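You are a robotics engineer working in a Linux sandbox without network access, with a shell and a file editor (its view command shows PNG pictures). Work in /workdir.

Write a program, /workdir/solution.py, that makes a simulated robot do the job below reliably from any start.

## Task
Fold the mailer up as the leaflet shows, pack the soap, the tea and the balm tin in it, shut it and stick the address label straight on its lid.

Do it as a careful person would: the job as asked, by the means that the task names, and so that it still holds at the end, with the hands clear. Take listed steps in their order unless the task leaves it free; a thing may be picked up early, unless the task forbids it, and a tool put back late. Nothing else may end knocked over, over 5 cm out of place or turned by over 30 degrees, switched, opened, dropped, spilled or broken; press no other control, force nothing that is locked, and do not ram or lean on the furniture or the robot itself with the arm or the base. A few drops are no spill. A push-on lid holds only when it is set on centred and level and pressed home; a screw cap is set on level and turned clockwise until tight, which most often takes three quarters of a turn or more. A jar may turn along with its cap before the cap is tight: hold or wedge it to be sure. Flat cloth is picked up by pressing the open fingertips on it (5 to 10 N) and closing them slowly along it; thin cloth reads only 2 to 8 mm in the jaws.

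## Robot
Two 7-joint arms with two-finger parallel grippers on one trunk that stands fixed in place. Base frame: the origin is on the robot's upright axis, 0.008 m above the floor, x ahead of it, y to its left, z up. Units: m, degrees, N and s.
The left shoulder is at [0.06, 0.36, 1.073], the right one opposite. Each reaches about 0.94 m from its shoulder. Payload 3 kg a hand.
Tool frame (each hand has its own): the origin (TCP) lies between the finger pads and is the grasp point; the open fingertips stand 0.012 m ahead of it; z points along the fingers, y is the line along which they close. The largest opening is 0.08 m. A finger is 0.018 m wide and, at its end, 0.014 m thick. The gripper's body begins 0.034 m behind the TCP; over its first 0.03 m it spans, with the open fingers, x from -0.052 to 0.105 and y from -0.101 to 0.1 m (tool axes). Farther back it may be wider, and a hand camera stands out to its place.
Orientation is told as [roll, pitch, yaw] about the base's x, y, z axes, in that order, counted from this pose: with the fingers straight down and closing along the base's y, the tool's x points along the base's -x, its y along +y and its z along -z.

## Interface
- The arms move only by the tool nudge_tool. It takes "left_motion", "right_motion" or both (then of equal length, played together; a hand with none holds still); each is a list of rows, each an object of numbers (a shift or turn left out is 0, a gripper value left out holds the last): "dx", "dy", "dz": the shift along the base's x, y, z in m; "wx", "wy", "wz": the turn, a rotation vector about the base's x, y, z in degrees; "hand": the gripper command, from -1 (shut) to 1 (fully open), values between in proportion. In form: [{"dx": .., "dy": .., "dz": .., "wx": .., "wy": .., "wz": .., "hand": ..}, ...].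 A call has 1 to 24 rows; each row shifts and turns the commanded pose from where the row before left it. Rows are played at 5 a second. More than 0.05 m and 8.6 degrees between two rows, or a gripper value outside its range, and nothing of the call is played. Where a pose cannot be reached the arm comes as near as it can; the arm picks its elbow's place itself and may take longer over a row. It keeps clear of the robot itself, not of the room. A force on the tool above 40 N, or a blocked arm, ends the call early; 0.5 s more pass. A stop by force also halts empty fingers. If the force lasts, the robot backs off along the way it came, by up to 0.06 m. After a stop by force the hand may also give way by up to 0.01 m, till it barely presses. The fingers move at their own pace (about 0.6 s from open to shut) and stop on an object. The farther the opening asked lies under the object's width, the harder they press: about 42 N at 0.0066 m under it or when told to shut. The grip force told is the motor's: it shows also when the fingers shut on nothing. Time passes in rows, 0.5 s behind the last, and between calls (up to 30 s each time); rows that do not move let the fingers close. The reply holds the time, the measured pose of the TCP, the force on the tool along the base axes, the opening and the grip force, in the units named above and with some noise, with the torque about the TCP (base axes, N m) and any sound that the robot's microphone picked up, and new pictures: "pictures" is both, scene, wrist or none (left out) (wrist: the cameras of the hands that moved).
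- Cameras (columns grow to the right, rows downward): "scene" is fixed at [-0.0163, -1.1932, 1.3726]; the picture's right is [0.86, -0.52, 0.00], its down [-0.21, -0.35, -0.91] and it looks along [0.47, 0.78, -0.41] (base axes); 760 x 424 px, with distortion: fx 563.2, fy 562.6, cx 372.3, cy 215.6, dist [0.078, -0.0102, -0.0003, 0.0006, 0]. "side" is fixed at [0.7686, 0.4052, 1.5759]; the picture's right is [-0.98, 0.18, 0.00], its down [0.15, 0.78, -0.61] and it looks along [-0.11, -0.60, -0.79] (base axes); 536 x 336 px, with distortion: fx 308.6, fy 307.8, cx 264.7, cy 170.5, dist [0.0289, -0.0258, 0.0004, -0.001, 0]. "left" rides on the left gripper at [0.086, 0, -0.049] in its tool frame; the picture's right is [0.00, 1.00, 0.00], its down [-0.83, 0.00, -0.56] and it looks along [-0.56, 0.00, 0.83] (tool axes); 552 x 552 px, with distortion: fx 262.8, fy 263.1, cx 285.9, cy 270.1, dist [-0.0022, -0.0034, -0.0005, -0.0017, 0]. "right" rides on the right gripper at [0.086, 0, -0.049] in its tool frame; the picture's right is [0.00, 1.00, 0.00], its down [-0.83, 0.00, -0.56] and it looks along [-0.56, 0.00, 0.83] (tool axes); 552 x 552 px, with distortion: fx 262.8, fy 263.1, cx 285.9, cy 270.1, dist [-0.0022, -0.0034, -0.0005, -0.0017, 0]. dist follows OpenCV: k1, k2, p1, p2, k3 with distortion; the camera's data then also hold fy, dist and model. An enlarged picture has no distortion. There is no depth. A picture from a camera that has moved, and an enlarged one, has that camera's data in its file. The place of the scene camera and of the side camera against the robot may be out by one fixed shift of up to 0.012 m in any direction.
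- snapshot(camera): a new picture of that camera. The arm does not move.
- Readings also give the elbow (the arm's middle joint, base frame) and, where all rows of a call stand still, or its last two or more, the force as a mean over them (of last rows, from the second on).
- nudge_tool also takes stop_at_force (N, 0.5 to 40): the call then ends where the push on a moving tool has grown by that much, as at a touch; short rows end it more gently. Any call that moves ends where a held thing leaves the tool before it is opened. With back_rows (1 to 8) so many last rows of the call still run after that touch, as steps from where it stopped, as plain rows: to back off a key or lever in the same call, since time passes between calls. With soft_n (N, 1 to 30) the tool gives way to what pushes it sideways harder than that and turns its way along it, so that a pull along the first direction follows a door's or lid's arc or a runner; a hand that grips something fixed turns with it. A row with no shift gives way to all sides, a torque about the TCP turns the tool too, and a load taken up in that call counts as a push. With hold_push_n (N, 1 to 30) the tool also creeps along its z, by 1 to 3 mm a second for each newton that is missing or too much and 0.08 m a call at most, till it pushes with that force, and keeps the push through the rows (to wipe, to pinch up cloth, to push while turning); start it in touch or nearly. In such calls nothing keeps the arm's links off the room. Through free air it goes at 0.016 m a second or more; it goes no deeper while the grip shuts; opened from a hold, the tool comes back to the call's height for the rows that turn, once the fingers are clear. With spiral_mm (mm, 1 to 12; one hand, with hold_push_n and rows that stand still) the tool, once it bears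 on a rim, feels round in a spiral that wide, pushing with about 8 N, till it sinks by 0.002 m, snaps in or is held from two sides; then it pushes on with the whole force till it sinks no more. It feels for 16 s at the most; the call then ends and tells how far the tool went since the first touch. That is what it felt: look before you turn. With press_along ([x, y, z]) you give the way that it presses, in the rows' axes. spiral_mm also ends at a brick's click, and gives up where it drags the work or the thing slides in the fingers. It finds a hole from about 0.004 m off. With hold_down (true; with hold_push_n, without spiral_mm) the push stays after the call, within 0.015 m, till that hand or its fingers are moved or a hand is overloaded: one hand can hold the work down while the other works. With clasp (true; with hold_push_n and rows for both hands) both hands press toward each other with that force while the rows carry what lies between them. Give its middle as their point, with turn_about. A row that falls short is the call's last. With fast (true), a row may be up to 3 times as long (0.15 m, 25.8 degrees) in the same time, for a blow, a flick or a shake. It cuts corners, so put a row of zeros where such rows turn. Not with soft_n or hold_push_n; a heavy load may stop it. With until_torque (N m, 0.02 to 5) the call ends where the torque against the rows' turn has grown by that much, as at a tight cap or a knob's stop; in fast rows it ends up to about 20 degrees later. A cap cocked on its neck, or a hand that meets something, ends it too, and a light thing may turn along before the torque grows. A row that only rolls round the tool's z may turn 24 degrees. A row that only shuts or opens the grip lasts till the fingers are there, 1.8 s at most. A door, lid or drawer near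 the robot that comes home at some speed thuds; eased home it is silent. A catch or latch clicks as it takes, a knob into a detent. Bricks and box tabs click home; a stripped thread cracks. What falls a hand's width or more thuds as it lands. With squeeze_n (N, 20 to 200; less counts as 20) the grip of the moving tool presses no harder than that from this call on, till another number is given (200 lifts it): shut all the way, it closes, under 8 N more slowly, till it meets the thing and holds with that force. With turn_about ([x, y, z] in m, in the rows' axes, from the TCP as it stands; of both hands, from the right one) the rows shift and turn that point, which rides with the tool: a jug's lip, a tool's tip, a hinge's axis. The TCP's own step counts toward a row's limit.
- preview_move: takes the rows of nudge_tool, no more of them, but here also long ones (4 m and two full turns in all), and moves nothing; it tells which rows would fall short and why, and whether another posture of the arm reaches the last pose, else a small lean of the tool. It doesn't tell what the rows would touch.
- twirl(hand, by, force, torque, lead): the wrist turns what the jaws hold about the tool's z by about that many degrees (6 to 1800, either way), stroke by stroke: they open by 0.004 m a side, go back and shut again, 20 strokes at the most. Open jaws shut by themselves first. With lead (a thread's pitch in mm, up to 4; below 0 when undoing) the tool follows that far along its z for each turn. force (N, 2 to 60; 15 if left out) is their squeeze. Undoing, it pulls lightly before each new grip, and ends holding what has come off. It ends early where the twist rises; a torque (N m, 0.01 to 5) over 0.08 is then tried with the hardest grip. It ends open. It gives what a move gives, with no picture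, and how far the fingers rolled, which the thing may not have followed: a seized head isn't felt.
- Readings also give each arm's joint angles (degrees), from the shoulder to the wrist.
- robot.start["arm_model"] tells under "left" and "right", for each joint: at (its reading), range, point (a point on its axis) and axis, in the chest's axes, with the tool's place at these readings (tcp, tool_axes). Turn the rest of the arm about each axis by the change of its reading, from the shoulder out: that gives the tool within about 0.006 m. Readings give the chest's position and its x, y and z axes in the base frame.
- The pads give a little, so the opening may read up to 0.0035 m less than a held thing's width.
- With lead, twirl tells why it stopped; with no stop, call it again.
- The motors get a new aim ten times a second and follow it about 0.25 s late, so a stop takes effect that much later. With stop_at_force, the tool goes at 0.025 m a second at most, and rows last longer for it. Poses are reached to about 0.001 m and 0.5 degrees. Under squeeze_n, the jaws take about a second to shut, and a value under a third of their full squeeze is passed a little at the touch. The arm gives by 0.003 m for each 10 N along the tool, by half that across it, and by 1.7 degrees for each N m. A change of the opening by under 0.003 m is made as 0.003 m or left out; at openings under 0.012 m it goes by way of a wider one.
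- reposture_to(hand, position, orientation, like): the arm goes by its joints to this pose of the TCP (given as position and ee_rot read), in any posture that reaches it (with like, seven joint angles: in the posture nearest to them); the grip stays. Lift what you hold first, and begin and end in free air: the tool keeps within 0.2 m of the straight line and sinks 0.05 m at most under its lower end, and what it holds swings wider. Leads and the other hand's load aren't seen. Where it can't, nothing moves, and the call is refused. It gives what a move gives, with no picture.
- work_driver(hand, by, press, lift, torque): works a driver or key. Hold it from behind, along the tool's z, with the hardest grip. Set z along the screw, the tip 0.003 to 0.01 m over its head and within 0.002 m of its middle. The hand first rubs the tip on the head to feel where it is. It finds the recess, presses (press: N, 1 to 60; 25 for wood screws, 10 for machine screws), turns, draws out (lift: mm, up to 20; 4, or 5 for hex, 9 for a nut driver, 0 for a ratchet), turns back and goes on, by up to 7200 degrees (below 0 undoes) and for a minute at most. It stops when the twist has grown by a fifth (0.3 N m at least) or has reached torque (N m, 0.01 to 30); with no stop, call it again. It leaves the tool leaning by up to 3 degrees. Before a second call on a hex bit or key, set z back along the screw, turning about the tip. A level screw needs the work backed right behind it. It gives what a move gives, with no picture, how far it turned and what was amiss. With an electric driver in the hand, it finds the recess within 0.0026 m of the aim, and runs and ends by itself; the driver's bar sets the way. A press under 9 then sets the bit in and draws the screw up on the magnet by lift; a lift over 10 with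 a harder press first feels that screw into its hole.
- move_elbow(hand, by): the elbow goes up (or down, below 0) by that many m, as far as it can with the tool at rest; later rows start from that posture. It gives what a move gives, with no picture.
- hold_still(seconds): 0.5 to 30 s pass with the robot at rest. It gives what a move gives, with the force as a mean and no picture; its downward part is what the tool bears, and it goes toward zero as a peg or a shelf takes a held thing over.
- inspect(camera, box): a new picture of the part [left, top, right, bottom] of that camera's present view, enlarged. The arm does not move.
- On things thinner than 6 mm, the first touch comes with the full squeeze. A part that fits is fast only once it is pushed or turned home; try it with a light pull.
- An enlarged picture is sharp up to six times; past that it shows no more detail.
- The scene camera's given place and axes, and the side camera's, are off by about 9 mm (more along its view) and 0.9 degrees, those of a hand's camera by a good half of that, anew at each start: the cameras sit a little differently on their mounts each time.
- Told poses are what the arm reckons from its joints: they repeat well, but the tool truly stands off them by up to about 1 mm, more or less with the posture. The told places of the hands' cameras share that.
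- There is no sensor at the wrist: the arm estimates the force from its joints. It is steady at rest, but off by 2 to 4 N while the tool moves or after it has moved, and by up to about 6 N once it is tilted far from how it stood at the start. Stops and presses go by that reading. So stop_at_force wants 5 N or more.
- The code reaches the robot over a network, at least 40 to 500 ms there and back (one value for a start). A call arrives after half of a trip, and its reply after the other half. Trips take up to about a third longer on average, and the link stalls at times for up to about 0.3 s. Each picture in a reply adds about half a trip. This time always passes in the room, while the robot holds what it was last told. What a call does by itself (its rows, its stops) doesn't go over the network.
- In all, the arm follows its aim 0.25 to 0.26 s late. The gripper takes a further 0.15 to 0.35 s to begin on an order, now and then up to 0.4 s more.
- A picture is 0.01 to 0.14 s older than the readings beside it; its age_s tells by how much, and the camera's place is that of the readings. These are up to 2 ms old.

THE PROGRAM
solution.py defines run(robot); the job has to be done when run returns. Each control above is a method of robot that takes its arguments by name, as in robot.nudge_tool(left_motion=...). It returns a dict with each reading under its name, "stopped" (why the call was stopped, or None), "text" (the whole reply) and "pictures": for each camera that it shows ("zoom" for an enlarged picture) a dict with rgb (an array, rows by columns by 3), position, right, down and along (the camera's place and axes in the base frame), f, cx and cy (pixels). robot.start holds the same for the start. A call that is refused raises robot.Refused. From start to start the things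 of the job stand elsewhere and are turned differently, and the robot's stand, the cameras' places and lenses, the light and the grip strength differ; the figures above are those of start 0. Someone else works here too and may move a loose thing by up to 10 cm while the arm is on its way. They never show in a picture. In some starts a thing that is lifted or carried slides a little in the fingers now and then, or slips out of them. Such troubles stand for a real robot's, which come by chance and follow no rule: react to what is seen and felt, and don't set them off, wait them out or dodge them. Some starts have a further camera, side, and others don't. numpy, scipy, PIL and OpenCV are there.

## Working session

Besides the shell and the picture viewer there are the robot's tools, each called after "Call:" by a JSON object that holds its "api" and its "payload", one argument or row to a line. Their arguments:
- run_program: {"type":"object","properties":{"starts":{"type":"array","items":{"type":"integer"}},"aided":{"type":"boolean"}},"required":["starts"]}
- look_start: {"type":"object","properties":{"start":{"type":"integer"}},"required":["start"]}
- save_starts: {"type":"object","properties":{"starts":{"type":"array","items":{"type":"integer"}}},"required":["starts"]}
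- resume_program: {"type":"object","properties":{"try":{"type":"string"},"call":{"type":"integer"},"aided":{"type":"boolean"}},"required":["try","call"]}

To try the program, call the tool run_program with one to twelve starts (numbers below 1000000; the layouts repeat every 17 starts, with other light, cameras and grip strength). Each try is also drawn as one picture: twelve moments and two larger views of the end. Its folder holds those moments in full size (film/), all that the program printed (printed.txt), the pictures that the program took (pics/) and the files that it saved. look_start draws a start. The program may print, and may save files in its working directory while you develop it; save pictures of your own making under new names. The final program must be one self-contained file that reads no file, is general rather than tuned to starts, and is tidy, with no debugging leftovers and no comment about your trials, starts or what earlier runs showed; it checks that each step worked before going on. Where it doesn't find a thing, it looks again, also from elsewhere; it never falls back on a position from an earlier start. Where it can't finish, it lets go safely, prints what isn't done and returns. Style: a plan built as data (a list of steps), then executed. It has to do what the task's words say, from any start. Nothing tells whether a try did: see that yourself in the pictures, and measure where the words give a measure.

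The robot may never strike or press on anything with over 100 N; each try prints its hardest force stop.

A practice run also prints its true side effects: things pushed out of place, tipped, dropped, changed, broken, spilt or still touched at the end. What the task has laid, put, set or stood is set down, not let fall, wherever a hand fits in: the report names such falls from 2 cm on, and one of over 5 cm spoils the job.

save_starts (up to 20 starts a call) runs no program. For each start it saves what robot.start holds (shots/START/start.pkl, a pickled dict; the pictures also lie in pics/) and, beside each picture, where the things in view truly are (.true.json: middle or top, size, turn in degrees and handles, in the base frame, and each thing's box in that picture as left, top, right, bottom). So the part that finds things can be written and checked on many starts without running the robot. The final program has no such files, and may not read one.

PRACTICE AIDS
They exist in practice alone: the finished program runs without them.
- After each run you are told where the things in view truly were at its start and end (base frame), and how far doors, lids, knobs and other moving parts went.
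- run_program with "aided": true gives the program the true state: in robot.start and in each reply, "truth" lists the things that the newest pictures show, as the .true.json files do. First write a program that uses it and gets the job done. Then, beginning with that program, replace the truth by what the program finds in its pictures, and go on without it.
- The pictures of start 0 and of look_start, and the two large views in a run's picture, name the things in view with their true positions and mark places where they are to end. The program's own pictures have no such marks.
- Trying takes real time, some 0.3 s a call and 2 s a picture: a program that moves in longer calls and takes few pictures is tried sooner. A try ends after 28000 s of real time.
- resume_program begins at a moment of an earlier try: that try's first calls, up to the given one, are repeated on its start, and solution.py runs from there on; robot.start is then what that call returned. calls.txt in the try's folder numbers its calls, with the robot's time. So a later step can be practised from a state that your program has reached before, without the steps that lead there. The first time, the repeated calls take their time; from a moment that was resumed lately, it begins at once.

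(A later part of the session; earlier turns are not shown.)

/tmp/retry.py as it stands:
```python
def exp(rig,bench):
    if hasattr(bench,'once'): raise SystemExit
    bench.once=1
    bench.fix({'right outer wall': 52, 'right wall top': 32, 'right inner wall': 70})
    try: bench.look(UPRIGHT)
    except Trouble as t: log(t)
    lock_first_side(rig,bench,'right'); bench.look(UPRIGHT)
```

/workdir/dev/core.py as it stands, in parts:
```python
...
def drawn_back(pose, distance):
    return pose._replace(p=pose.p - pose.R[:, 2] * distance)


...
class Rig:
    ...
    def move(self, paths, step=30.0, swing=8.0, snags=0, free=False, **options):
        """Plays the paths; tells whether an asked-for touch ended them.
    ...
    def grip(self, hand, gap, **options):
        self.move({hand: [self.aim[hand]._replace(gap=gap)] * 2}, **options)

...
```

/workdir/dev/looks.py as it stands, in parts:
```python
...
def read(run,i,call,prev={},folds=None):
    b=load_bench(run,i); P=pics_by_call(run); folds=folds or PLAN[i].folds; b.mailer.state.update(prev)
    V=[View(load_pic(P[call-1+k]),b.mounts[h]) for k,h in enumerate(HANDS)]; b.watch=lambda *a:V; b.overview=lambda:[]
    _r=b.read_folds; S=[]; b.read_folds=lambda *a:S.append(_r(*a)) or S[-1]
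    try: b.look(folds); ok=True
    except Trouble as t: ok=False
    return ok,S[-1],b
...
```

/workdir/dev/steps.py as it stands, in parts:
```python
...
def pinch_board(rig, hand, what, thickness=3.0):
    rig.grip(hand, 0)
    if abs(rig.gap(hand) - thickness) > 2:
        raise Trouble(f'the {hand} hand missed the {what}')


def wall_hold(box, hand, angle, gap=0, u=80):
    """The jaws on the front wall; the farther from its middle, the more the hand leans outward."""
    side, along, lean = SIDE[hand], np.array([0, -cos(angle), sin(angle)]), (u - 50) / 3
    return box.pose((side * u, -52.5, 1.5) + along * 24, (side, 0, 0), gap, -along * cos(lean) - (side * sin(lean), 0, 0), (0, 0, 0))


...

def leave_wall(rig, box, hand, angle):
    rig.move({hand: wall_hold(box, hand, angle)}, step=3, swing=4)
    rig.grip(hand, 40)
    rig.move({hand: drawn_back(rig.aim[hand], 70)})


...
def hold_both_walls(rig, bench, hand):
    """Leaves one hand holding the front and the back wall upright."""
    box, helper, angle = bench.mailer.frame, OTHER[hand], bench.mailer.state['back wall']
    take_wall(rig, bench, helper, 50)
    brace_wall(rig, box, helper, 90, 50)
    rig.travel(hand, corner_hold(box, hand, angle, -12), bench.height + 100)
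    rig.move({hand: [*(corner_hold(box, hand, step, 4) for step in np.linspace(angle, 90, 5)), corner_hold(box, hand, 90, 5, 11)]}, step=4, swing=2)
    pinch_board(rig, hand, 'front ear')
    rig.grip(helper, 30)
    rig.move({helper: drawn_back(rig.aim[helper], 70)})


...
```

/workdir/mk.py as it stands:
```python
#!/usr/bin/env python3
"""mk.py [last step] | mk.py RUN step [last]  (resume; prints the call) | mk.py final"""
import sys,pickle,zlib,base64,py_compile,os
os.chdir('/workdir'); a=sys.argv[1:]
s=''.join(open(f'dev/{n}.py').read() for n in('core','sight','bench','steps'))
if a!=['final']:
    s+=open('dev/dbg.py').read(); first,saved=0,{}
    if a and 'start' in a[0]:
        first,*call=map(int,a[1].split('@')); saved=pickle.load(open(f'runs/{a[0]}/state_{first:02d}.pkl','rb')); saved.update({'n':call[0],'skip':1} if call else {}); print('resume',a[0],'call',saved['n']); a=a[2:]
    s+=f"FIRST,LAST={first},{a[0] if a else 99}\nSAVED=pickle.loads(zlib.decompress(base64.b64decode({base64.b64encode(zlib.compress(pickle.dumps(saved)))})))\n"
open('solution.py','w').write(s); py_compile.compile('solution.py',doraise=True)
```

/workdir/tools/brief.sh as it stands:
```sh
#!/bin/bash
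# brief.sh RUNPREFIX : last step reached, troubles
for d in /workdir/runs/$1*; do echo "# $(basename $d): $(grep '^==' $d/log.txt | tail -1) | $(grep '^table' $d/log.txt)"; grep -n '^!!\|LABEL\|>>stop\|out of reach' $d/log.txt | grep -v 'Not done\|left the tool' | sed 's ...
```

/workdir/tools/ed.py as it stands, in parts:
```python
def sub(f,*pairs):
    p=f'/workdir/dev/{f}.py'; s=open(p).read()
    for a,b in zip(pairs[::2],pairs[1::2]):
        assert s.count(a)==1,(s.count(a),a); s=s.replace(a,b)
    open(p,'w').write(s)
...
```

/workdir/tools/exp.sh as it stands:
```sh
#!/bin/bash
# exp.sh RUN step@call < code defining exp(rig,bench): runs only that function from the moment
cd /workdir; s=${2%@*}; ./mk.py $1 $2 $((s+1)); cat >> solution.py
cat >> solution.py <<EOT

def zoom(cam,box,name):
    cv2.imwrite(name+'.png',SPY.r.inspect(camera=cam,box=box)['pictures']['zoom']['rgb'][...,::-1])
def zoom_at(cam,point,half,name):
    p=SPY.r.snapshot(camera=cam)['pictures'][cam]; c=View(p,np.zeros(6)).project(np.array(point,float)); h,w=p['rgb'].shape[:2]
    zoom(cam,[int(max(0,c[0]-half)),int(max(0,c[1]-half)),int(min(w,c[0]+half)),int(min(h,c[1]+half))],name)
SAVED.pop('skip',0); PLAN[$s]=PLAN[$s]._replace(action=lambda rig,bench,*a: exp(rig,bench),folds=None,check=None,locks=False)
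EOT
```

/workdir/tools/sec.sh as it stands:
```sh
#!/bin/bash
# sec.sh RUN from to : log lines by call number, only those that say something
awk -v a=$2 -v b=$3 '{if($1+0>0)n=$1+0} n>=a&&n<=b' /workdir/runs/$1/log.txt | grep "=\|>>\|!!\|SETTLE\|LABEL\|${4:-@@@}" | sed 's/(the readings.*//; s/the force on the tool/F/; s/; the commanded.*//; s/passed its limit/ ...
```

```bash
cd /workdir && ls runs | tail -14; tools/sec.sh 104_start20 282 400 | head -40; echo; tools/sec.sh 098_start20 215 283 | head -70
```

```text
093_start20
093_start23
093_start25
094_start25
095_start25
096_start25
097_start20
098_start20
099_start20
100_start17
101_start20
102_start20
103_start20
104_start20
 283 watch/travel_both B=66 F=69 LBe=82 LFe=77 Lid=-16 RBe=80 RFe=90 RI=73 RO=52 RT=32 |8,-0 -0 t0|| 
 294 LOOK 0.72 off -0,-1 0 t0 B=62(66) t=-0 F=73(69) LBe=82 LFe=102(77) Lid=-12(-16) RBe=85(80) RFe=90
 297 pinch_board/grip B=63 F=80 |-0,-3 0 t0|| g2.8 
 298 hold_both_walls/brace_wall F=90 |-1,-2 0 t0||5,-1,15 
 300 lock_first_side/hold_both_walls B=88 LBe=70 RBe=85 |-1,-2 0 t0||4,-1,14 
 301 pinch_board/grip LBe=65 LFe=80 |-1,-2 0 t0|-5,-2,7|3,0,14 g2.8 
 302 hold_both_walls/grip  |-1,-1 1 t0|| g22.0 >>stopped in row 1 (right hand): F  at 40 N 
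!! Could not lock the right side: stopped in row 1 (right hand): F  at 40 N 
 303 let_go/grip B=85 F=69 RBe=82 |-1,-1 1 t0|| g27.8 
 304 let_go B=66 |-0,-1 1 t0|| 

 277 watch/travel_both B=66 F=69 LBe=82 LFe=77 Lid=-16 RBe=80 RFe=90 RI=73 RO=52 RT=32 |8,-0 -0 t0|| 
 282 LOOK 0.71 off -0,-0 0 t0 B=63(66) t=-0 F=89(69) LBe=82 LFe=102(77) Lid=-11(-16) RBe=85(80) RFe=90
```

```bash
cd /workdir && python - <<'E'
exec(open('/workdir/tools/ed.py').read())
sub('steps',"""    pinch_board(rig, hand, 'front ear')
    rig.grip(helper, 30)
    rig.move({helper: drawn_back(rig.aim[helper], 70)})
""","""    pinch_board(rig, hand, 'front ear')
    leave_wall(rig, box, helper, 90, 50)
""","""def leave_wall(rig, box, hand, angle):
    rig.move({hand: wall_hold(box, hand, angle)}, step=3, swing=4)
    rig.grip(hand, 40)""","""def leave_wall(rig, box, hand, angle, u=80):
    rig.move({hand: wall_hold(box, hand, angle, u=u)}, step=3, swing=4)
    rig.grip(hand, 40, snags=1)""")
E
cat tools/ed.py; tools/exp.sh 098_start20 13@282 < /tmp/retry.py
```

```text
def sub(f,*pairs):
    p=f'/workdir/dev/{f}.py'; s=open(p).read()
    for a,b in zip(pairs[::2],pairs[1::2]):
        assert s.count(a)==1,(s.count(a),a); s=s.replace(a,b)
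    open(p,'w').write(s)
def swap(f,start,end,new):
    p=f'/workdir/dev/{f}.py'; s=open(p).read(); i=s.index(start); j=s.index(end,i+1); open(p,'w').write(s[:i]+new+s[j:])
resume 098_start20 call 282
```

Call:
{"api": "resume_program", "payload": {
  "try": "098_start20",
  "call": 282,
  "aided": true
}}

```text
start 20: the program ran to its end; ended at 606 s after 46 calls; force stops 0; side effects: none; picture: runs/105_start20/film.png
truly, at the start (base frame, m): mailer middle [0.441, -0.097, 0.736], turned -113.0 degrees; soap middle [0.481, 0.225, 0.746], turned 98.0 degrees; mailer inside top [0.445, -0.099, 0.738], turned -113.0 degrees; tea middle [0.47, 0.327, 0.746], turned -155.0 degrees; balm tin middle [0.47, -0.493, 0.745], turned 102.0 degrees; address label middle [0.653, -0.361, 0.81], turned -67.0 degrees; mailer left inner wall middle [0.517, 0.079, 0.736], turned to 0.0 degrees (shut 90.0, open 0.0); mailer left wall top middle [0.505, 0.052, 0.736], turned to 0.0 degrees (shut 90.0, open 0.0); mailer left outer wall middle [0.493, 0.023, 0.736], turned to -0.0 degrees (shut 90.0, open 0.0); mailer left back ear middle [0.562, -0.015, 0.736], turned to 0.0 degrees (shut 90.0, open 0.0); label feeder middle [0.69, -0.345, 0.772], turned -67.0 degrees; leaflet middle [0.816, 0.218, 0.867], turned -75.0 degrees; mailer left front ear middle [0.417, 0.047, 0.736], turned to -0.0 degrees (shut 90.0, open 0.0); mailer left lid wing middle [0.632, -0.057, 0.736], turned to 0.0 degrees (shut 90.0, open 0.0); mailer right lid wing middle [0.543, -0.263, 0.736], turned to 0.0 degrees (shut 90.0, open 0.0); mailer right back ear middle [0.465, -0.241, 0.736], turned to 0.0 degrees (shut 90.0, open 0.0)
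truly, at the end (base frame, m): mailer middle [0.543, 0.054, 0.736], turned -81.0 degrees; soap middle [0.582, 0.336, 0.746], turned -173.0 degrees; mailer inside top [0.547, 0.055, 0.738], turned -81.0 degrees; tea middle [0.402, 0.396, 0.746], turned -83.0 degrees; balm tin middle [0.47, -0.493, 0.745], turned 102.0 degrees; address label middle [0.653, -0.361, 0.81], turned -67.0 degrees; mailer left lid wing middle [0.594, 0.175, 0.84], turned to -1.3 degrees (shut 90.0, open 0.0); mailer right lid wing middle [0.629, -0.046, 0.841], turned to -1.4 degrees (shut 90.0, open 0.0); mailer right wall top middle [0.559, -0.045, 0.792], turned to 79.8 degrees (shut 90.0, open 0.0); mailer tuck flap middle [0.632, 0.068, 0.912], turned to 1.2 degrees (shut 90.0, open 0.0); mailer right front ear middle [0.53, -0.049, 0.763], turned to 89.5 degrees (shut 90.0, open 0.0); mailer left front ear middle [0.497, 0.152, 0.763], turned to 79.9 degrees (shut 90.0, open 0.0); mailer left inner wall middle [0.513, 0.244, 0.738], turned to -0.0 degrees (shut 90.0, open 0.0); mailer left back ear middle [0.558, 0.166, 0.763], turned to 68.5 degrees (shut 90.0, open 0.0); mailer right outer wall middle [0.56, -0.048, 0.764], turned to 89.6 degrees (shut 90.0, open 0.0); mailer right inner wall middle [0.559, -0.041, 0.765], turned to 99.3 degrees (shut 90.0, open 0.0)
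truly, parts that move: mailer left inner wall turns from 90 (shut) to 0 (open) degrees: 0 at the start, 0 to 0 on the way, -0 at the end; mailer left wall top turns from 90 (shut) to 0 (open) degrees: 0 at the start, 0 to 0.1 on the way, 0.1 at the end; mailer left outer wall turns from 90 (shut) to 0 (open) degrees: -0 at the start, -0 to 0.9 on the way, 0.9 at the end; mailer left back ear turns from 90 (shut) to 0 (open) degrees: 0 at the start, 0 to 81.8 on the way, 68.5 at the end; mailer left front ear turns from 90 (shut) to 0 (open) degrees: -0 at the start, -0 to 79.9 on the way, 79.9 at the end; mailer left lid wing turns from 90 (shut) to 0 (open) degrees: 0 at the start, -1.4 to 0 on the way, -1.3 at the end; mailer right lid wing turns from 90 (shut) to 0 (open) degrees: 0 at the start, -1.4 to 0 on the way, -1.4 at the end; mailer right back ear turns from 90 (shut) to 0 (open) degrees: 0 at the start, 0 to 90 on the way, 89.4 at the end
Not done: bend the left side up; lock th
```

```bash
cd /workdir && tools/sec.sh 105_start20 282 400 'work_tabs' | head -50
```

```text
 283 watch/travel_both B=66 F=69 LBe=82 LFe=77 Lid=-16 RBe=80 RFe=90 RI=73 RO=52 RT=32 |8,-0 -0 t0|| 
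 288 LOOK 0.68 off -0,-0 0 t0 B=63(66) t=-0 F=89(69) LBe=82 LFe=102(77) Lid=-12(-16) RBe=85(80) RFe=90
 291 pinch_board/grip B=63 F=86 |0,-2 0 t0|| g2.8 
 292 hold_both_walls/brace_wall F=90 |1,-1 0 t0||3,-3,15 
 294 lock_first_side/hold_both_walls B=89 LBe=72 RBe=85 |1,-1 0 t0|1,-0,6|3,-2,15 
 295 pinch_board/grip LBe=67 LFe=80 |1,-1 0 t0|-3,-1,4|3,-2,15 g2.8 
 301 lock_first_side/roll_side RBe=90 RO=90 |-0,-0 1 t1|| g80.0 
 308 lock_first_side/roll_side RI=111 RT=47 |-0,1 1 t0|| g27.8 
 309 roll_side/work_tabs RI=122 RT=56 |-2,1 1 t0|-6,1,6|7,-0,1 g11.2 
 312 roll_side/work_tabs RI=119 RT=60 |-0,1 1 t0|| g11.6 
 316 roll_side/work_tabs RI=109 RT=66 |-0,1 1 t0||-0,1,9 g13.2 
 317 roll_side/work_tabs RI=112 |-0,1 1 t0|| g10.0 >>stopped in row 1 (right hand): the held thing left the tool
 318 roll_side/work_tabs RI=106 RT=73 |-0,1 1 t0||2,-2,10 g10.4 
 319 roll_side/work_tabs RI=99 RT=80 |-0,1 1 t0||3,-3,18 g10.8 >>heard: click, click
 328 LOOK 0.85 off 0,-2 -0 t0 B=87 t=1 F=89 LBe=82(68) LFe=102(80) Lid=-11(-16)
!! stopped before 14 call 328
!! Not done: bend the left side up; lock the left side; pack the soap; pack the tea; pack the balm tin; fold the left wing; fold the right wing; fold 
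```

```bash
cd /workdir && ./mk.py
```

```text
(no output)
```

Call:
{"api": "run_program", "payload": {
  "starts": [20,25,26,27],
  "aided": true
}}

```text
start 20: the program ran to its end; ended at 124 s after 70 calls; force stops 0; side effects: none; picture: runs/106_start20/film.png
truly, at the start (base frame, m): mailer middle [0.441, -0.097, 0.736], turned -113.0 degrees; soap middle [0.481, 0.225, 0.746], turned 98.0 degrees; mailer inside top [0.445, -0.099, 0.738], turned -113.0 degrees; tea middle [0.47, 0.327, 0.746], turned -155.0 degrees; balm tin middle [0.47, -0.493, 0.745], turned 102.0 degrees; address label middle [0.653, -0.361, 0.81], turned -67.0 degrees; mailer left inner wall middle [0.517, 0.079, 0.736], turned to 0.0 degrees (shut 90.0, open 0.0); mailer left wall top middle [0.505, 0.052, 0.736], turned to 0.0 degrees (shut 90.0, open 0.0); mailer left outer wall middle [0.493, 0.023, 0.736], turned to -0.0 degrees (shut 90.0, open 0.0); mailer left back ear middle [0.562, -0.015, 0.736], turned to 0.0 degrees (shut 90.0, open 0.0); label feeder middle [0.69, -0.345, 0.772], turned -67.0 degrees; leaflet middle [0.816, 0.218, 0.867], turned -75.0 degrees; mailer left front ear middle [0.417, 0.047, 0.736], turned to -0.0 degrees (shut 90.0, open 0.0); mailer left lid wing middle [0.632, -0.057, 0.736], turned to 0.0 degrees (shut 90.0, open 0.0); mailer right lid wing middle [0.543, -0.263, 0.736], turned to 0.0 degrees (shut 90.0, open 0.0); mailer right back ear middle [0.465, -0.241, 0.736], turned to 0.0 degrees (shut 90.0, open 0.0)
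truly, at the end (base frame, m): mailer middle [0.441, -0.097, 0.736], turned -113.0 degrees; soap middle [0.487, 0.231, 0.746], turned 100.0 degrees; mailer inside top [0.445, -0.099, 0.738], turned -113.0 degrees; tea middle [0.47, 0.327, 0.746], turned -155.0 degrees; balm tin middle [0.47, -0.493, 0.745], turned 102.0 degrees; address label middle [0.653, -0.361, 0.81], turned -67.0 degrees; mailer right back ear middle [0.465, -0.241, 0.736], turned to 0.0 degrees (shut 90.0, open 0.0); mailer right lid wing middle [0.543, -0.263, 0.736], turned to 0.0 degrees (shut 90.0, open 0.0); mailer right wall top middle [0.377, -0.246, 0.736], turned to -0.0 degrees (shut 90.0, open 0.0); mailer right inner wall middle [0.365, -0.274, 0.736], turned to -0.0 degrees (shut 90.0, open 0.0); mailer right outer wall middle [0.39, -0.217, 0.736], turned to 0.0 degrees (shut 90.0, open 0.0); label feeder middle [0.69, -0.345, 0.772], turned -67.0 degrees; mailer back wall middle [0.515, -0.129, 0.736], turned to -0.0 degrees (shut 90.0, open 0.0); mailer lid middle [0.587, -0.16, 0.736], turned to 0.0 degrees (shut 90.0, open 0.0); mailer right front ear middle [0.321, -0.179, 0.736], turned to -0.0 degrees (shut 90.0, open 0.0); mailer tuck flap middle [0.656, -0.189, 0.736], turned to 0.0 degrees (shut 90.0, open 0.0)
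truly, parts that move: mailer left inner wall turns from 90 (shut) to 0 (open) degrees: 0 at the start, 0 to 0 on the way, -0 at the end; mailer left wall top turns from 90 (shut) to 0 (open) degrees: 0 at the start, 0 to 0 on the way, -0 at the end; mailer left outer wall turns from 90 (shut) to 0 (open) degrees: -0 at the start, -0 to -0 on the way, 0 at the end; mailer left back ear turns from 90 (shut) to 0 (open) degrees: 0 at the start, 0 to 0 on the way, 0 at the end; mailer left front ear turns from 90 (shut) to 0 (open) degrees: -0 at the start, -0 to -0 on the way, 0 at the end; mailer left lid wing turns from 90 (shut) to 0 (open) degrees: 0 at the start, 0 to 0 on the way, 0 at the end; mailer right lid wing turns from 90 (shut) to 0 (open) degrees: 0 at the start, 0 to 0 on the way, 0 at the end; mailer right back ear turns from 90 (shut) to 0 (open) degrees: 0 at the start, 0 to 0 on the way, 0 at the end
Not done: move the soap out of the way;

start 25: the program ran to its end; ended at 975 s after 485 calls; force stops 0; side effects: none; picture: runs/106_start25/film.png
truly, at the start (base frame, m): mailer middle [0.625, -0.158, 0.744], turned -55.0 degrees; soap middle [0.538, 0.168, 0.753], turned -120.0 degrees; mailer inside top [0.629, -0.156, 0.745], turned -55.0 degrees; tea middle [0.708, 0.154, 0.753], turned -131.0 degrees; balm tin middle [0.601, -0.423, 0.753], turned -12.0 degrees; address label middle [0.783, -0.531, 0.817], turned -67.0 degrees; mailer left inner wall middle [0.514, -0.001, 0.744], turned to -0.0 degrees (shut 90.0, open 0.0); mailer left wall top middle [0.532, -0.026, 0.744], turned to -0.0 degrees (shut 90.0, open 0.0); mailer left back ear middle [0.619, -0.013, 0.744], turned to 0.0 degrees (shut 90.0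, open 0.0); mailer left outer wall middle [0.55, -0.051, 0.744], turned to -0.0 degrees (shut 90.0, open 0.0); mailer left lid wing middle [0.691, 0.025, 0.744], turned to 0.0 degrees (shut 90.0, open 0.0); mailer left front ear middle [0.49, -0.103, 0.744], turned to -0.0 degrees (shut 90.0, open 0.0); mailer front wall middle [0.56, -0.204, 0.744], turned to 0.0 degrees (shut 90.0, open 0.0); mailer right front ear middle [0.632, -0.304, 0.744], turned to -0.0 degrees (shut 90.0, open 0.0); mailer back wall middle [0.691, -0.112, 0.744], turned to -0.0 degrees (shut 90.0, open 0.0); mailer lid middle [0.755, -0.067, 0.744], turned to -0.0 degrees (shut 90.0, open 0.0)
truly, at the end (base frame, m): mailer middle [0.567, -0.001, 0.744], turned -94.0 degrees; soap middle [0.57, 0.047, 0.756], turned 177.0 degrees; mailer inside top [0.571, -0.002, 0.745], turned -94.0 degrees; tea middle [0.563, -0.054, 0.756], turned -94.0 degrees; balm tin middle [0.562, -0.005, 0.756], turned -30.0 degrees; address label middle [0.572, -0.001, 0.798], turned -95.0 degrees; mailer right wall top middle [0.56, -0.101, 0.799], turned to 87.7 degrees (shut 90.0, open 0.0); mailer left wall top middle [0.574, 0.099, 0.799], turned to 87.5 degrees (shut 90.0, open 0.0); mailer right front ear middle [0.53, -0.099, 0.77], turned to 89.4 degrees (shut 90.0, open 0.0); mailer left front ear middle [0.544, 0.101, 0.77], turned to 89.4 degrees (shut 90.0, open 0.0); mailer right outer wall middle [0.56, -0.105, 0.772], turned to 89.5 degrees (shut 90.0, open 0.0); mailer right inner wall middle [0.56, -0.097, 0.772], turned to 91.6 degrees (shut 90.0, open 0.0); mailer right lid wing middle [0.561, -0.091, 0.777], turned to 95.8 degrees (shut 90.0, open 0.0); mailer left outer wall middle [0.574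, 0.102, 0.772], turned to 89.5 degrees (shut 90.0, open 0.0); mailer left lid wing middle [0.574, 0.089, 0.777], turned to 94.2 degrees (shut 90.0, open 0.0); mailer left inner wall middle [0.573, 0.095, 0.772], turned to 91.7 degrees (shut 90.0, open 0.0)
truly, parts that move: mailer left inner wall turns from 90 (shut) to 0 (open) degrees: -0 at the start, -0.1 to 109.2 on the way, 91.7 at the end; mailer left wall top turns from 90 (shut) to 0 (open) degrees: -0 at the start, -0.4 to 99.5 on the way, 87.5 at the end; mailer left back ear turns from 90 (shut) to 0 (open) degrees: 0 at the start, -8.9 to 146.6 on the way, 89.5 at the end; mailer left outer wall turns from 90 (shut) to 0 (open) degrees: -0 at the start, -2.5 to 90.4 on the way, 89.5 at the end; mailer left lid wing turns from 90 (shut) to 0 (open) degrees: 0 at the start, -1.4 to 172 on the way, 94.2 at the end; mailer left front ear turns from 90 (shut) to 0 (open) degrees: -0 at the start, -0.9 to 171.2 on the way, 89.4 at the end; mailer front wall turns from 90 (shut) to 0 (open) degrees: 0 at the start, 0 to 89.9 on the way, 89.3 at the end; mailer right front ear turns from 90 (shut) to 0 (open) degrees: -0 at the start, -0.9 to 171.9 on the way, 89.4 at the end
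The mailer is folded, packed, shut and l

start 26: the program ran to its end; ended at 982 s after 484 calls; force stops 0; side effects: none; picture: runs/106_start26/film.png
truly, at the start (base frame, m): mailer middle [0.554, -0.116, 0.738], turned 98.0 degrees; soap middle [0.677, 0.214, 0.748], turned -165.0 degrees; mailer inside top [0.551, -0.117, 0.74], turned 98.0 degrees; tea middle [0.506, 0.309, 0.748], turned -176.0 degrees; balm tin middle [0.414, -0.363, 0.747], turned 80.0 degrees; address label middle [0.654, -0.417, 0.812], turned -82.0 degrees; mailer left inner wall middle [0.583, -0.306, 0.738], turned to 0.0 degrees (shut 90.0, open 0.0); label feeder middle [0.694, -0.412, 0.774], turned -82.0 degrees; mailer left wall top middle [0.578, -0.277, 0.738], turned to 0.0 degrees (shut 90.0, open 0.0); leaflet middle [0.922, 0.069, 0.869], turned -93.0 degrees; mailer left outer wall middle [0.574, -0.246, 0.738], turned to -0.0 degrees (shut 90.0, open 0.0); mailer left back ear middle [0.495, -0.249, 0.738], turned to 0.0 degrees (shut 90.0, open 0.0); mailer right front ear middle [0.614, 0.017, 0.738], turned to -0.0 degrees (shut 90.0, open 0.0); mailer right inner wall middle [0.526, 0.074, 0.738], turned to 0.0 degrees (shut 90.0, open 0.0); mailer right wall top middle [0.531, 0.044, 0.738], turned to 0.0 degrees (shut 90.0, open 0.0); mailer left front ear middle [0.65, -0.226, 0.738], turned to -0.0 degrees (shut 90.0, open 0.0)
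truly, at the end (base frame, m): mailer middle [0.568, -0.005, 0.738], turned -91.0 degrees; soap middle [0.569, 0.043, 0.751], turned 179.0 degrees; mailer inside top [0.572, -0.005, 0.74], turned -91.0 degrees; tea middle [0.565, -0.057, 0.751], turned -91.0 degrees; balm tin middle [0.566, -0.01, 0.75], turned 48.0 degrees; address label middle [0.574, -0.003, 0.793], turned -92.0 degrees; mailer right wall top middle [0.565, -0.106, 0.793], turned to 84.8 degrees (shut 90.0, open 0.0); mailer left wall top middle [0.57, 0.095, 0.794], turned to 83.8 degrees (shut 90.0, open 0.0); mailer right front ear middle [0.536, -0.105, 0.764], turned to 89.4 degrees (shut 90.0, open 0.0); mailer left front ear middle [0.54, 0.095, 0.764], turned to 89.4 degrees (shut 90.0, open 0.0); mailer right outer wall middle [0.565, -0.109, 0.766], turned to 89.5 degrees (shut 90.0, open 0.0); mailer left outer wall middle [0.57, 0.098, 0.766], turned to 89.5 degrees (shut 90.0, open 0.0); mailer right inner wall middle [0.566, -0.102, 0.767], turned to 94.5 degrees (shut 90.0, open 0.0); mailer right lid wing middle [0.566, -0.096, 0.771], turned to 95.0 degrees (shut 90.0, open 0.0); mailer left inner wall middle [0.57, 0.091, 0.767], turned to 95.4 degrees (shut 90.0, open 0.0); mailer left lid wing middle [0.571, 0.085, 0.771], turned to 94.4 degrees (shut 90.0, open 0.0)
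truly, parts that move: mailer left inner wall turns from 90 (shut) to 0 (open) degrees: 0 at the start, 0 to 109.1 on the way, 95.4 at the end; mailer left wall top turns from 90 (shut) to 0 (open) degrees: 0 at the start, -0.3 to 99.4 on the way, 83.8 at the end; mailer left outer wall turns from 90 (shut) to 0 (open) degrees: -0 at the start, -2.6 to 90.4 on the way, 89.5 at the end; mailer left back ear turns from 90 (shut) to 0 (open) degrees: 0 at the start, -10.7 to 148.1 on the way, 89.5 at the end; mailer right front ear turns from 90 (shut) to 0 (open) degrees: -0 at the start, -0.8 to 171.1 on the way, 89.4 at the end; mailer right inner wall turns from 90 (shut) to 0 (open) degrees: 0 at the start, -0.6 to 109.2 on the way, 94.5 at the end; mailer right wall top turns from 90 (shut) to 0 (open) degrees: 0 at the start, -1.1 to 99.5 on the way, 84.8 at the end; mailer left front ear turns from 90 (shut) to 0 (open) degrees: -0 at the start, -0.8 to 172 on the way, 89.4 at the end
The mailer is folded, packed, shut and l

start 27: the program ran to its end; ended at 996 s after 492 calls; force stops 0; side effects: none; picture: runs/106_start27/film.png
truly, at the start (base frame, m): mailer middle [0.493, -0.151, 0.733], turned -107.0 degrees; soap middle [0.494, 0.229, 0.742], turned -35.0 degrees; mailer inside top [0.497, -0.152, 0.734], turned -107.0 degrees; tea middle [0.648, 0.1, 0.742], turned -177.0 degrees; balm tin middle [0.393, -0.474, 0.742], turned 167.0 degrees; address label middle [0.617, -0.407, 0.807], turned -110.0 degrees; mailer right inner wall middle [0.437, -0.335, 0.733], turned to 0.0 degrees (shut 90.0, open 0.0); mailer right wall top middle [0.446, -0.306, 0.733], turned to 0.0 degrees (shut 90.0, open 0.0); mailer right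 outer wall middle [0.455, -0.276, 0.733], turned to -0.0 degrees (shut 90.0, open 0.0); mailer right front ear middle [0.382, -0.245, 0.733], turned to -0.0 degrees (shut 90.0, open 0.0); mailer right back ear middle [0.532, -0.291, 0.733], turned to 0.0 degrees (shut 90.0, open 0.0); mailer left inner wall middle [0.549, 0.033, 0.733], turned to 0.0 degrees (shut 90.0, open 0.0); mailer left wall top middle [0.541, 0.004, 0.733], turned to 0.0 degrees (shut 90.0, open 0.0); mailer front wall middle [0.417, -0.128, 0.733], turned to -0.0 degrees (shut 90.0, open 0.0); mailer right lid wing middle [0.613, -0.305, 0.733], turned to 0.0 degrees (shut 90.0, open 0.0); mailer left outer wall middle [0.532, -0.026, 0.733], turned to -0.0 degrees (shut 90.0, open 0.0)
truly, at the end (base frame, m): mailer middle [0.55, 0.027, 0.733], turned -86.0 degrees; soap middle [0.545, 0.075, 0.745], turned 4.0 degrees; mailer inside top [0.554, 0.027, 0.734], turned -86.0 degrees; tea middle [0.552, -0.028, 0.745], turned -85.0 degrees; balm tin middle [0.547, 0.022, 0.745], turned 156.0 degrees; address label middle [0.555, 0.03, 0.788], turned -87.0 degrees; mailer left wall top middle [0.543, 0.127, 0.788], turned to 83.2 degrees (shut 90.0, open 0.0); mailer right wall top middle [0.557, -0.073, 0.788], turned to 87.1 degrees (shut 90.0, open 0.0); mailer right front ear middle [0.527, -0.075, 0.759], turned to 89.4 degrees (shut 90.0, open 0.0); mailer left front ear middle [0.513, 0.125, 0.759], turned to 89.4 degrees (shut 90.0, open 0.0); mailer left outer wall middle [0.542, 0.13, 0.761], turned to 89.5 degrees (shut 90.0, open 0.0); mailer right outer wall middle [0.557, -0.076, 0.761], turned to 89.5 degrees (shut 90.0, open 0.0); mailer left inner wall middle [0.543, 0.123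, 0.762], turned to 96.0 degrees (shut 90.0, open 0.0); mailer left lid wing middle [0.544, 0.118, 0.766], turned to 93.9 degrees (shut 90.0, open 0.0); mailer right lid wing middle [0.557, -0.063, 0.766], turned to 94.2 degrees (shut 90.0, open 0.0); mailer right inner wall middle [0.557, -0.069, 0.761], turned to 92.2 degrees (shut 90.0, open 0.0)
truly, parts that move: mailer right inner wall turns from 90 (shut) to 0 (open) degrees: 0 at the start, -0.5 to 107.7 on the way, 92.2 at the end; mailer right wall top turns from 90 (shut) to 0 (open) degrees: 0 at the start, -1 to 99.5 on the way, 87.1 at the end; mailer right outer wall turns from 90 (shut) to 0 (open) degrees: -0 at the start, -1 to 90.4 on the way, 89.5 at the end; mailer right front ear turns from 90 (shut) to 0 (open) degrees: -0 at the start, -0.9 to 168.8 on the way, 89.4 at the end; mailer right back ear turns from 90 (shut) to 0 (open) degrees: 0 at the start, -9.6 to 152.8 on the way, 89.5 at the end; mailer left inner wall turns from 90 (shut) to 0 (open) degrees: 0 at the start, -0.2 to 105.5 on the way, 96 at the end; mailer left wall top turns from 90 (shut) to 0 (open) degrees: 0 at the start, -0.5 to 99.5 on the way, 83.2 at the end; mailer front wall turns from 90 (shut) to 0 (open) degrees: -0 at the start, -0 to 89.9 on the way, 89.3 at the end
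The mailer is folded, packed, shut and l
```

```bash
cd /workdir; tools/brief.sh 106 12; tools/sec.sh 106_start20 0 70 grip | head -40
```

```text
# 106_start20: == 1 move the soap out of the way (call 27) | table [306.    0.  734.5] 6.9 box [540.  60.] turn [512.  48.] flat [488. -68.] edge [392. -76.]
13:!! Could not move the soap out of the way: the soap is not in the hand.
19:!! Could not move the soap out of the way: the soap is not in the hand.
25:!! Could not move the soap out of the way: the soap is not in the hand.
# 106_start25: == 23 stick the label on (call 450) | table [432.9   0.  742.1] -6.1 box [560.   0.] turn [624.   0.] flat [504. -72.] edge [504. -76.]
14:!! Could not move the soap out of the way: the soap is not in the hand.
301: HELD LABEL 0.74 {'aside': 1.2, 'ahead': -2.7, 'skew': -1.7, 'droop': -2.3} [-0.4  2.9 43.1]
311: LABEL 0.98 [3.7 0.5 0.3] -0.7
312:!! The mailer is folded, packed, shut and labelled.
# 106_start26: == 23 stick the label on (call 449) | table [344.5   0.  736.4] -1.2 box [560.   0.] turn [560.   0.] flat [488. -72.] edge [420. -76.]
294: HELD LABEL 0.57 {'aside': 2.4, 'ahead': -3.0, 'skew': -0.7, 'droop': -1.5} [ 0.4  2.4 42.5]
307: LABEL 0.9 [3.5 1.4 0.9] -1.3
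308:!! The mailer is folded, packed, shut and labelled.
# 106_start27: == 23 stick the label on (call 459) | table [315.9   0.  731.1] 2.6 box [544.  28.] turn [496.  40.] flat [488. -72.] edge [396. -76.]
303: HELD LABEL 0.62 {'aside': 3.7, 'ahead': -3.6, 'skew': -1.5, 'droop': -2.0} [ 0.6  3.3 41.2]
314: LABEL 0.95 [3.6 1.4 1. ] -0.8
315:!! The mailer is folded, packed, shut and labelled.
== 0 find the things (call 0)
 24 SETTLE soap True 0.56 [483. 224.] [-1.8  0.5]
 24 SETTLE tea True 0.89 [472. 328.] [-1.9 -0.9]
 24 SETTLE balm tin True 0.80 [ 473. -492.] [-2.7 -1.2]
 24 SETTLE label True 0.83 [ 656. -360.] [-2.8 -1.2]
 27 LOOK 0.96 off 0,-2 0 t0 t=-0
== 1 move the soap out of the way (call 27)
 29 SETTLE soap True 0.70 [482. 223.] [-1.3  1.9]
 32 pick_up/grip  |0,-2 0 t0|| g49.6 
 33 set_down/travel  |0,-2 0 t0|| >>stopped in row 4 (left hand): the held thing left the tool
!! Could not move the soap out of the way: the soap is not in the hand.
 35 let_go/grip  |0,-2 0 t0|| g25.0 
 37 let_go/grip  |0,-2 0 t0|| g80.0 
 44 SETTLE soap True 0.64 [487. 222.] [-1.6  2.1]
 47 pick_up/grip  |0,-2 0 t0|| g49.6 
 48 set_down/travel  |0,-2 0 t0|| >>stopped in row 4 (left hand): the held thing left the tool
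!! Could not move the soap out of the way: the soap is not in the hand.
 50 let_go/grip  |0,-2 0 t0|| g25.0 
 52 let_go/grip  |0,-2 0 t0|| g80.0 
 58 SETTLE soap True 0.58 [491. 225.] [-1.6  1.2]
 61 pick_up/grip  |0,-2 0 t0|| g49.6 
 62 set_down/travel  |0,-2 0 t0|| >>stopped in row 4 (left hand): the held thing left the tool
!! Could not move the soap out of the way: the soap is not in the hand.
 64 let_go/grip  |0,-2 0 t0|| g25.0 
 66 let_go/grip  |0,-2 0 t0|| g80.0 
!! Not done: move the soap out of the way; move the tea out of the way; move the balm tin out of the way; slide the blank over the table's edge; break
```

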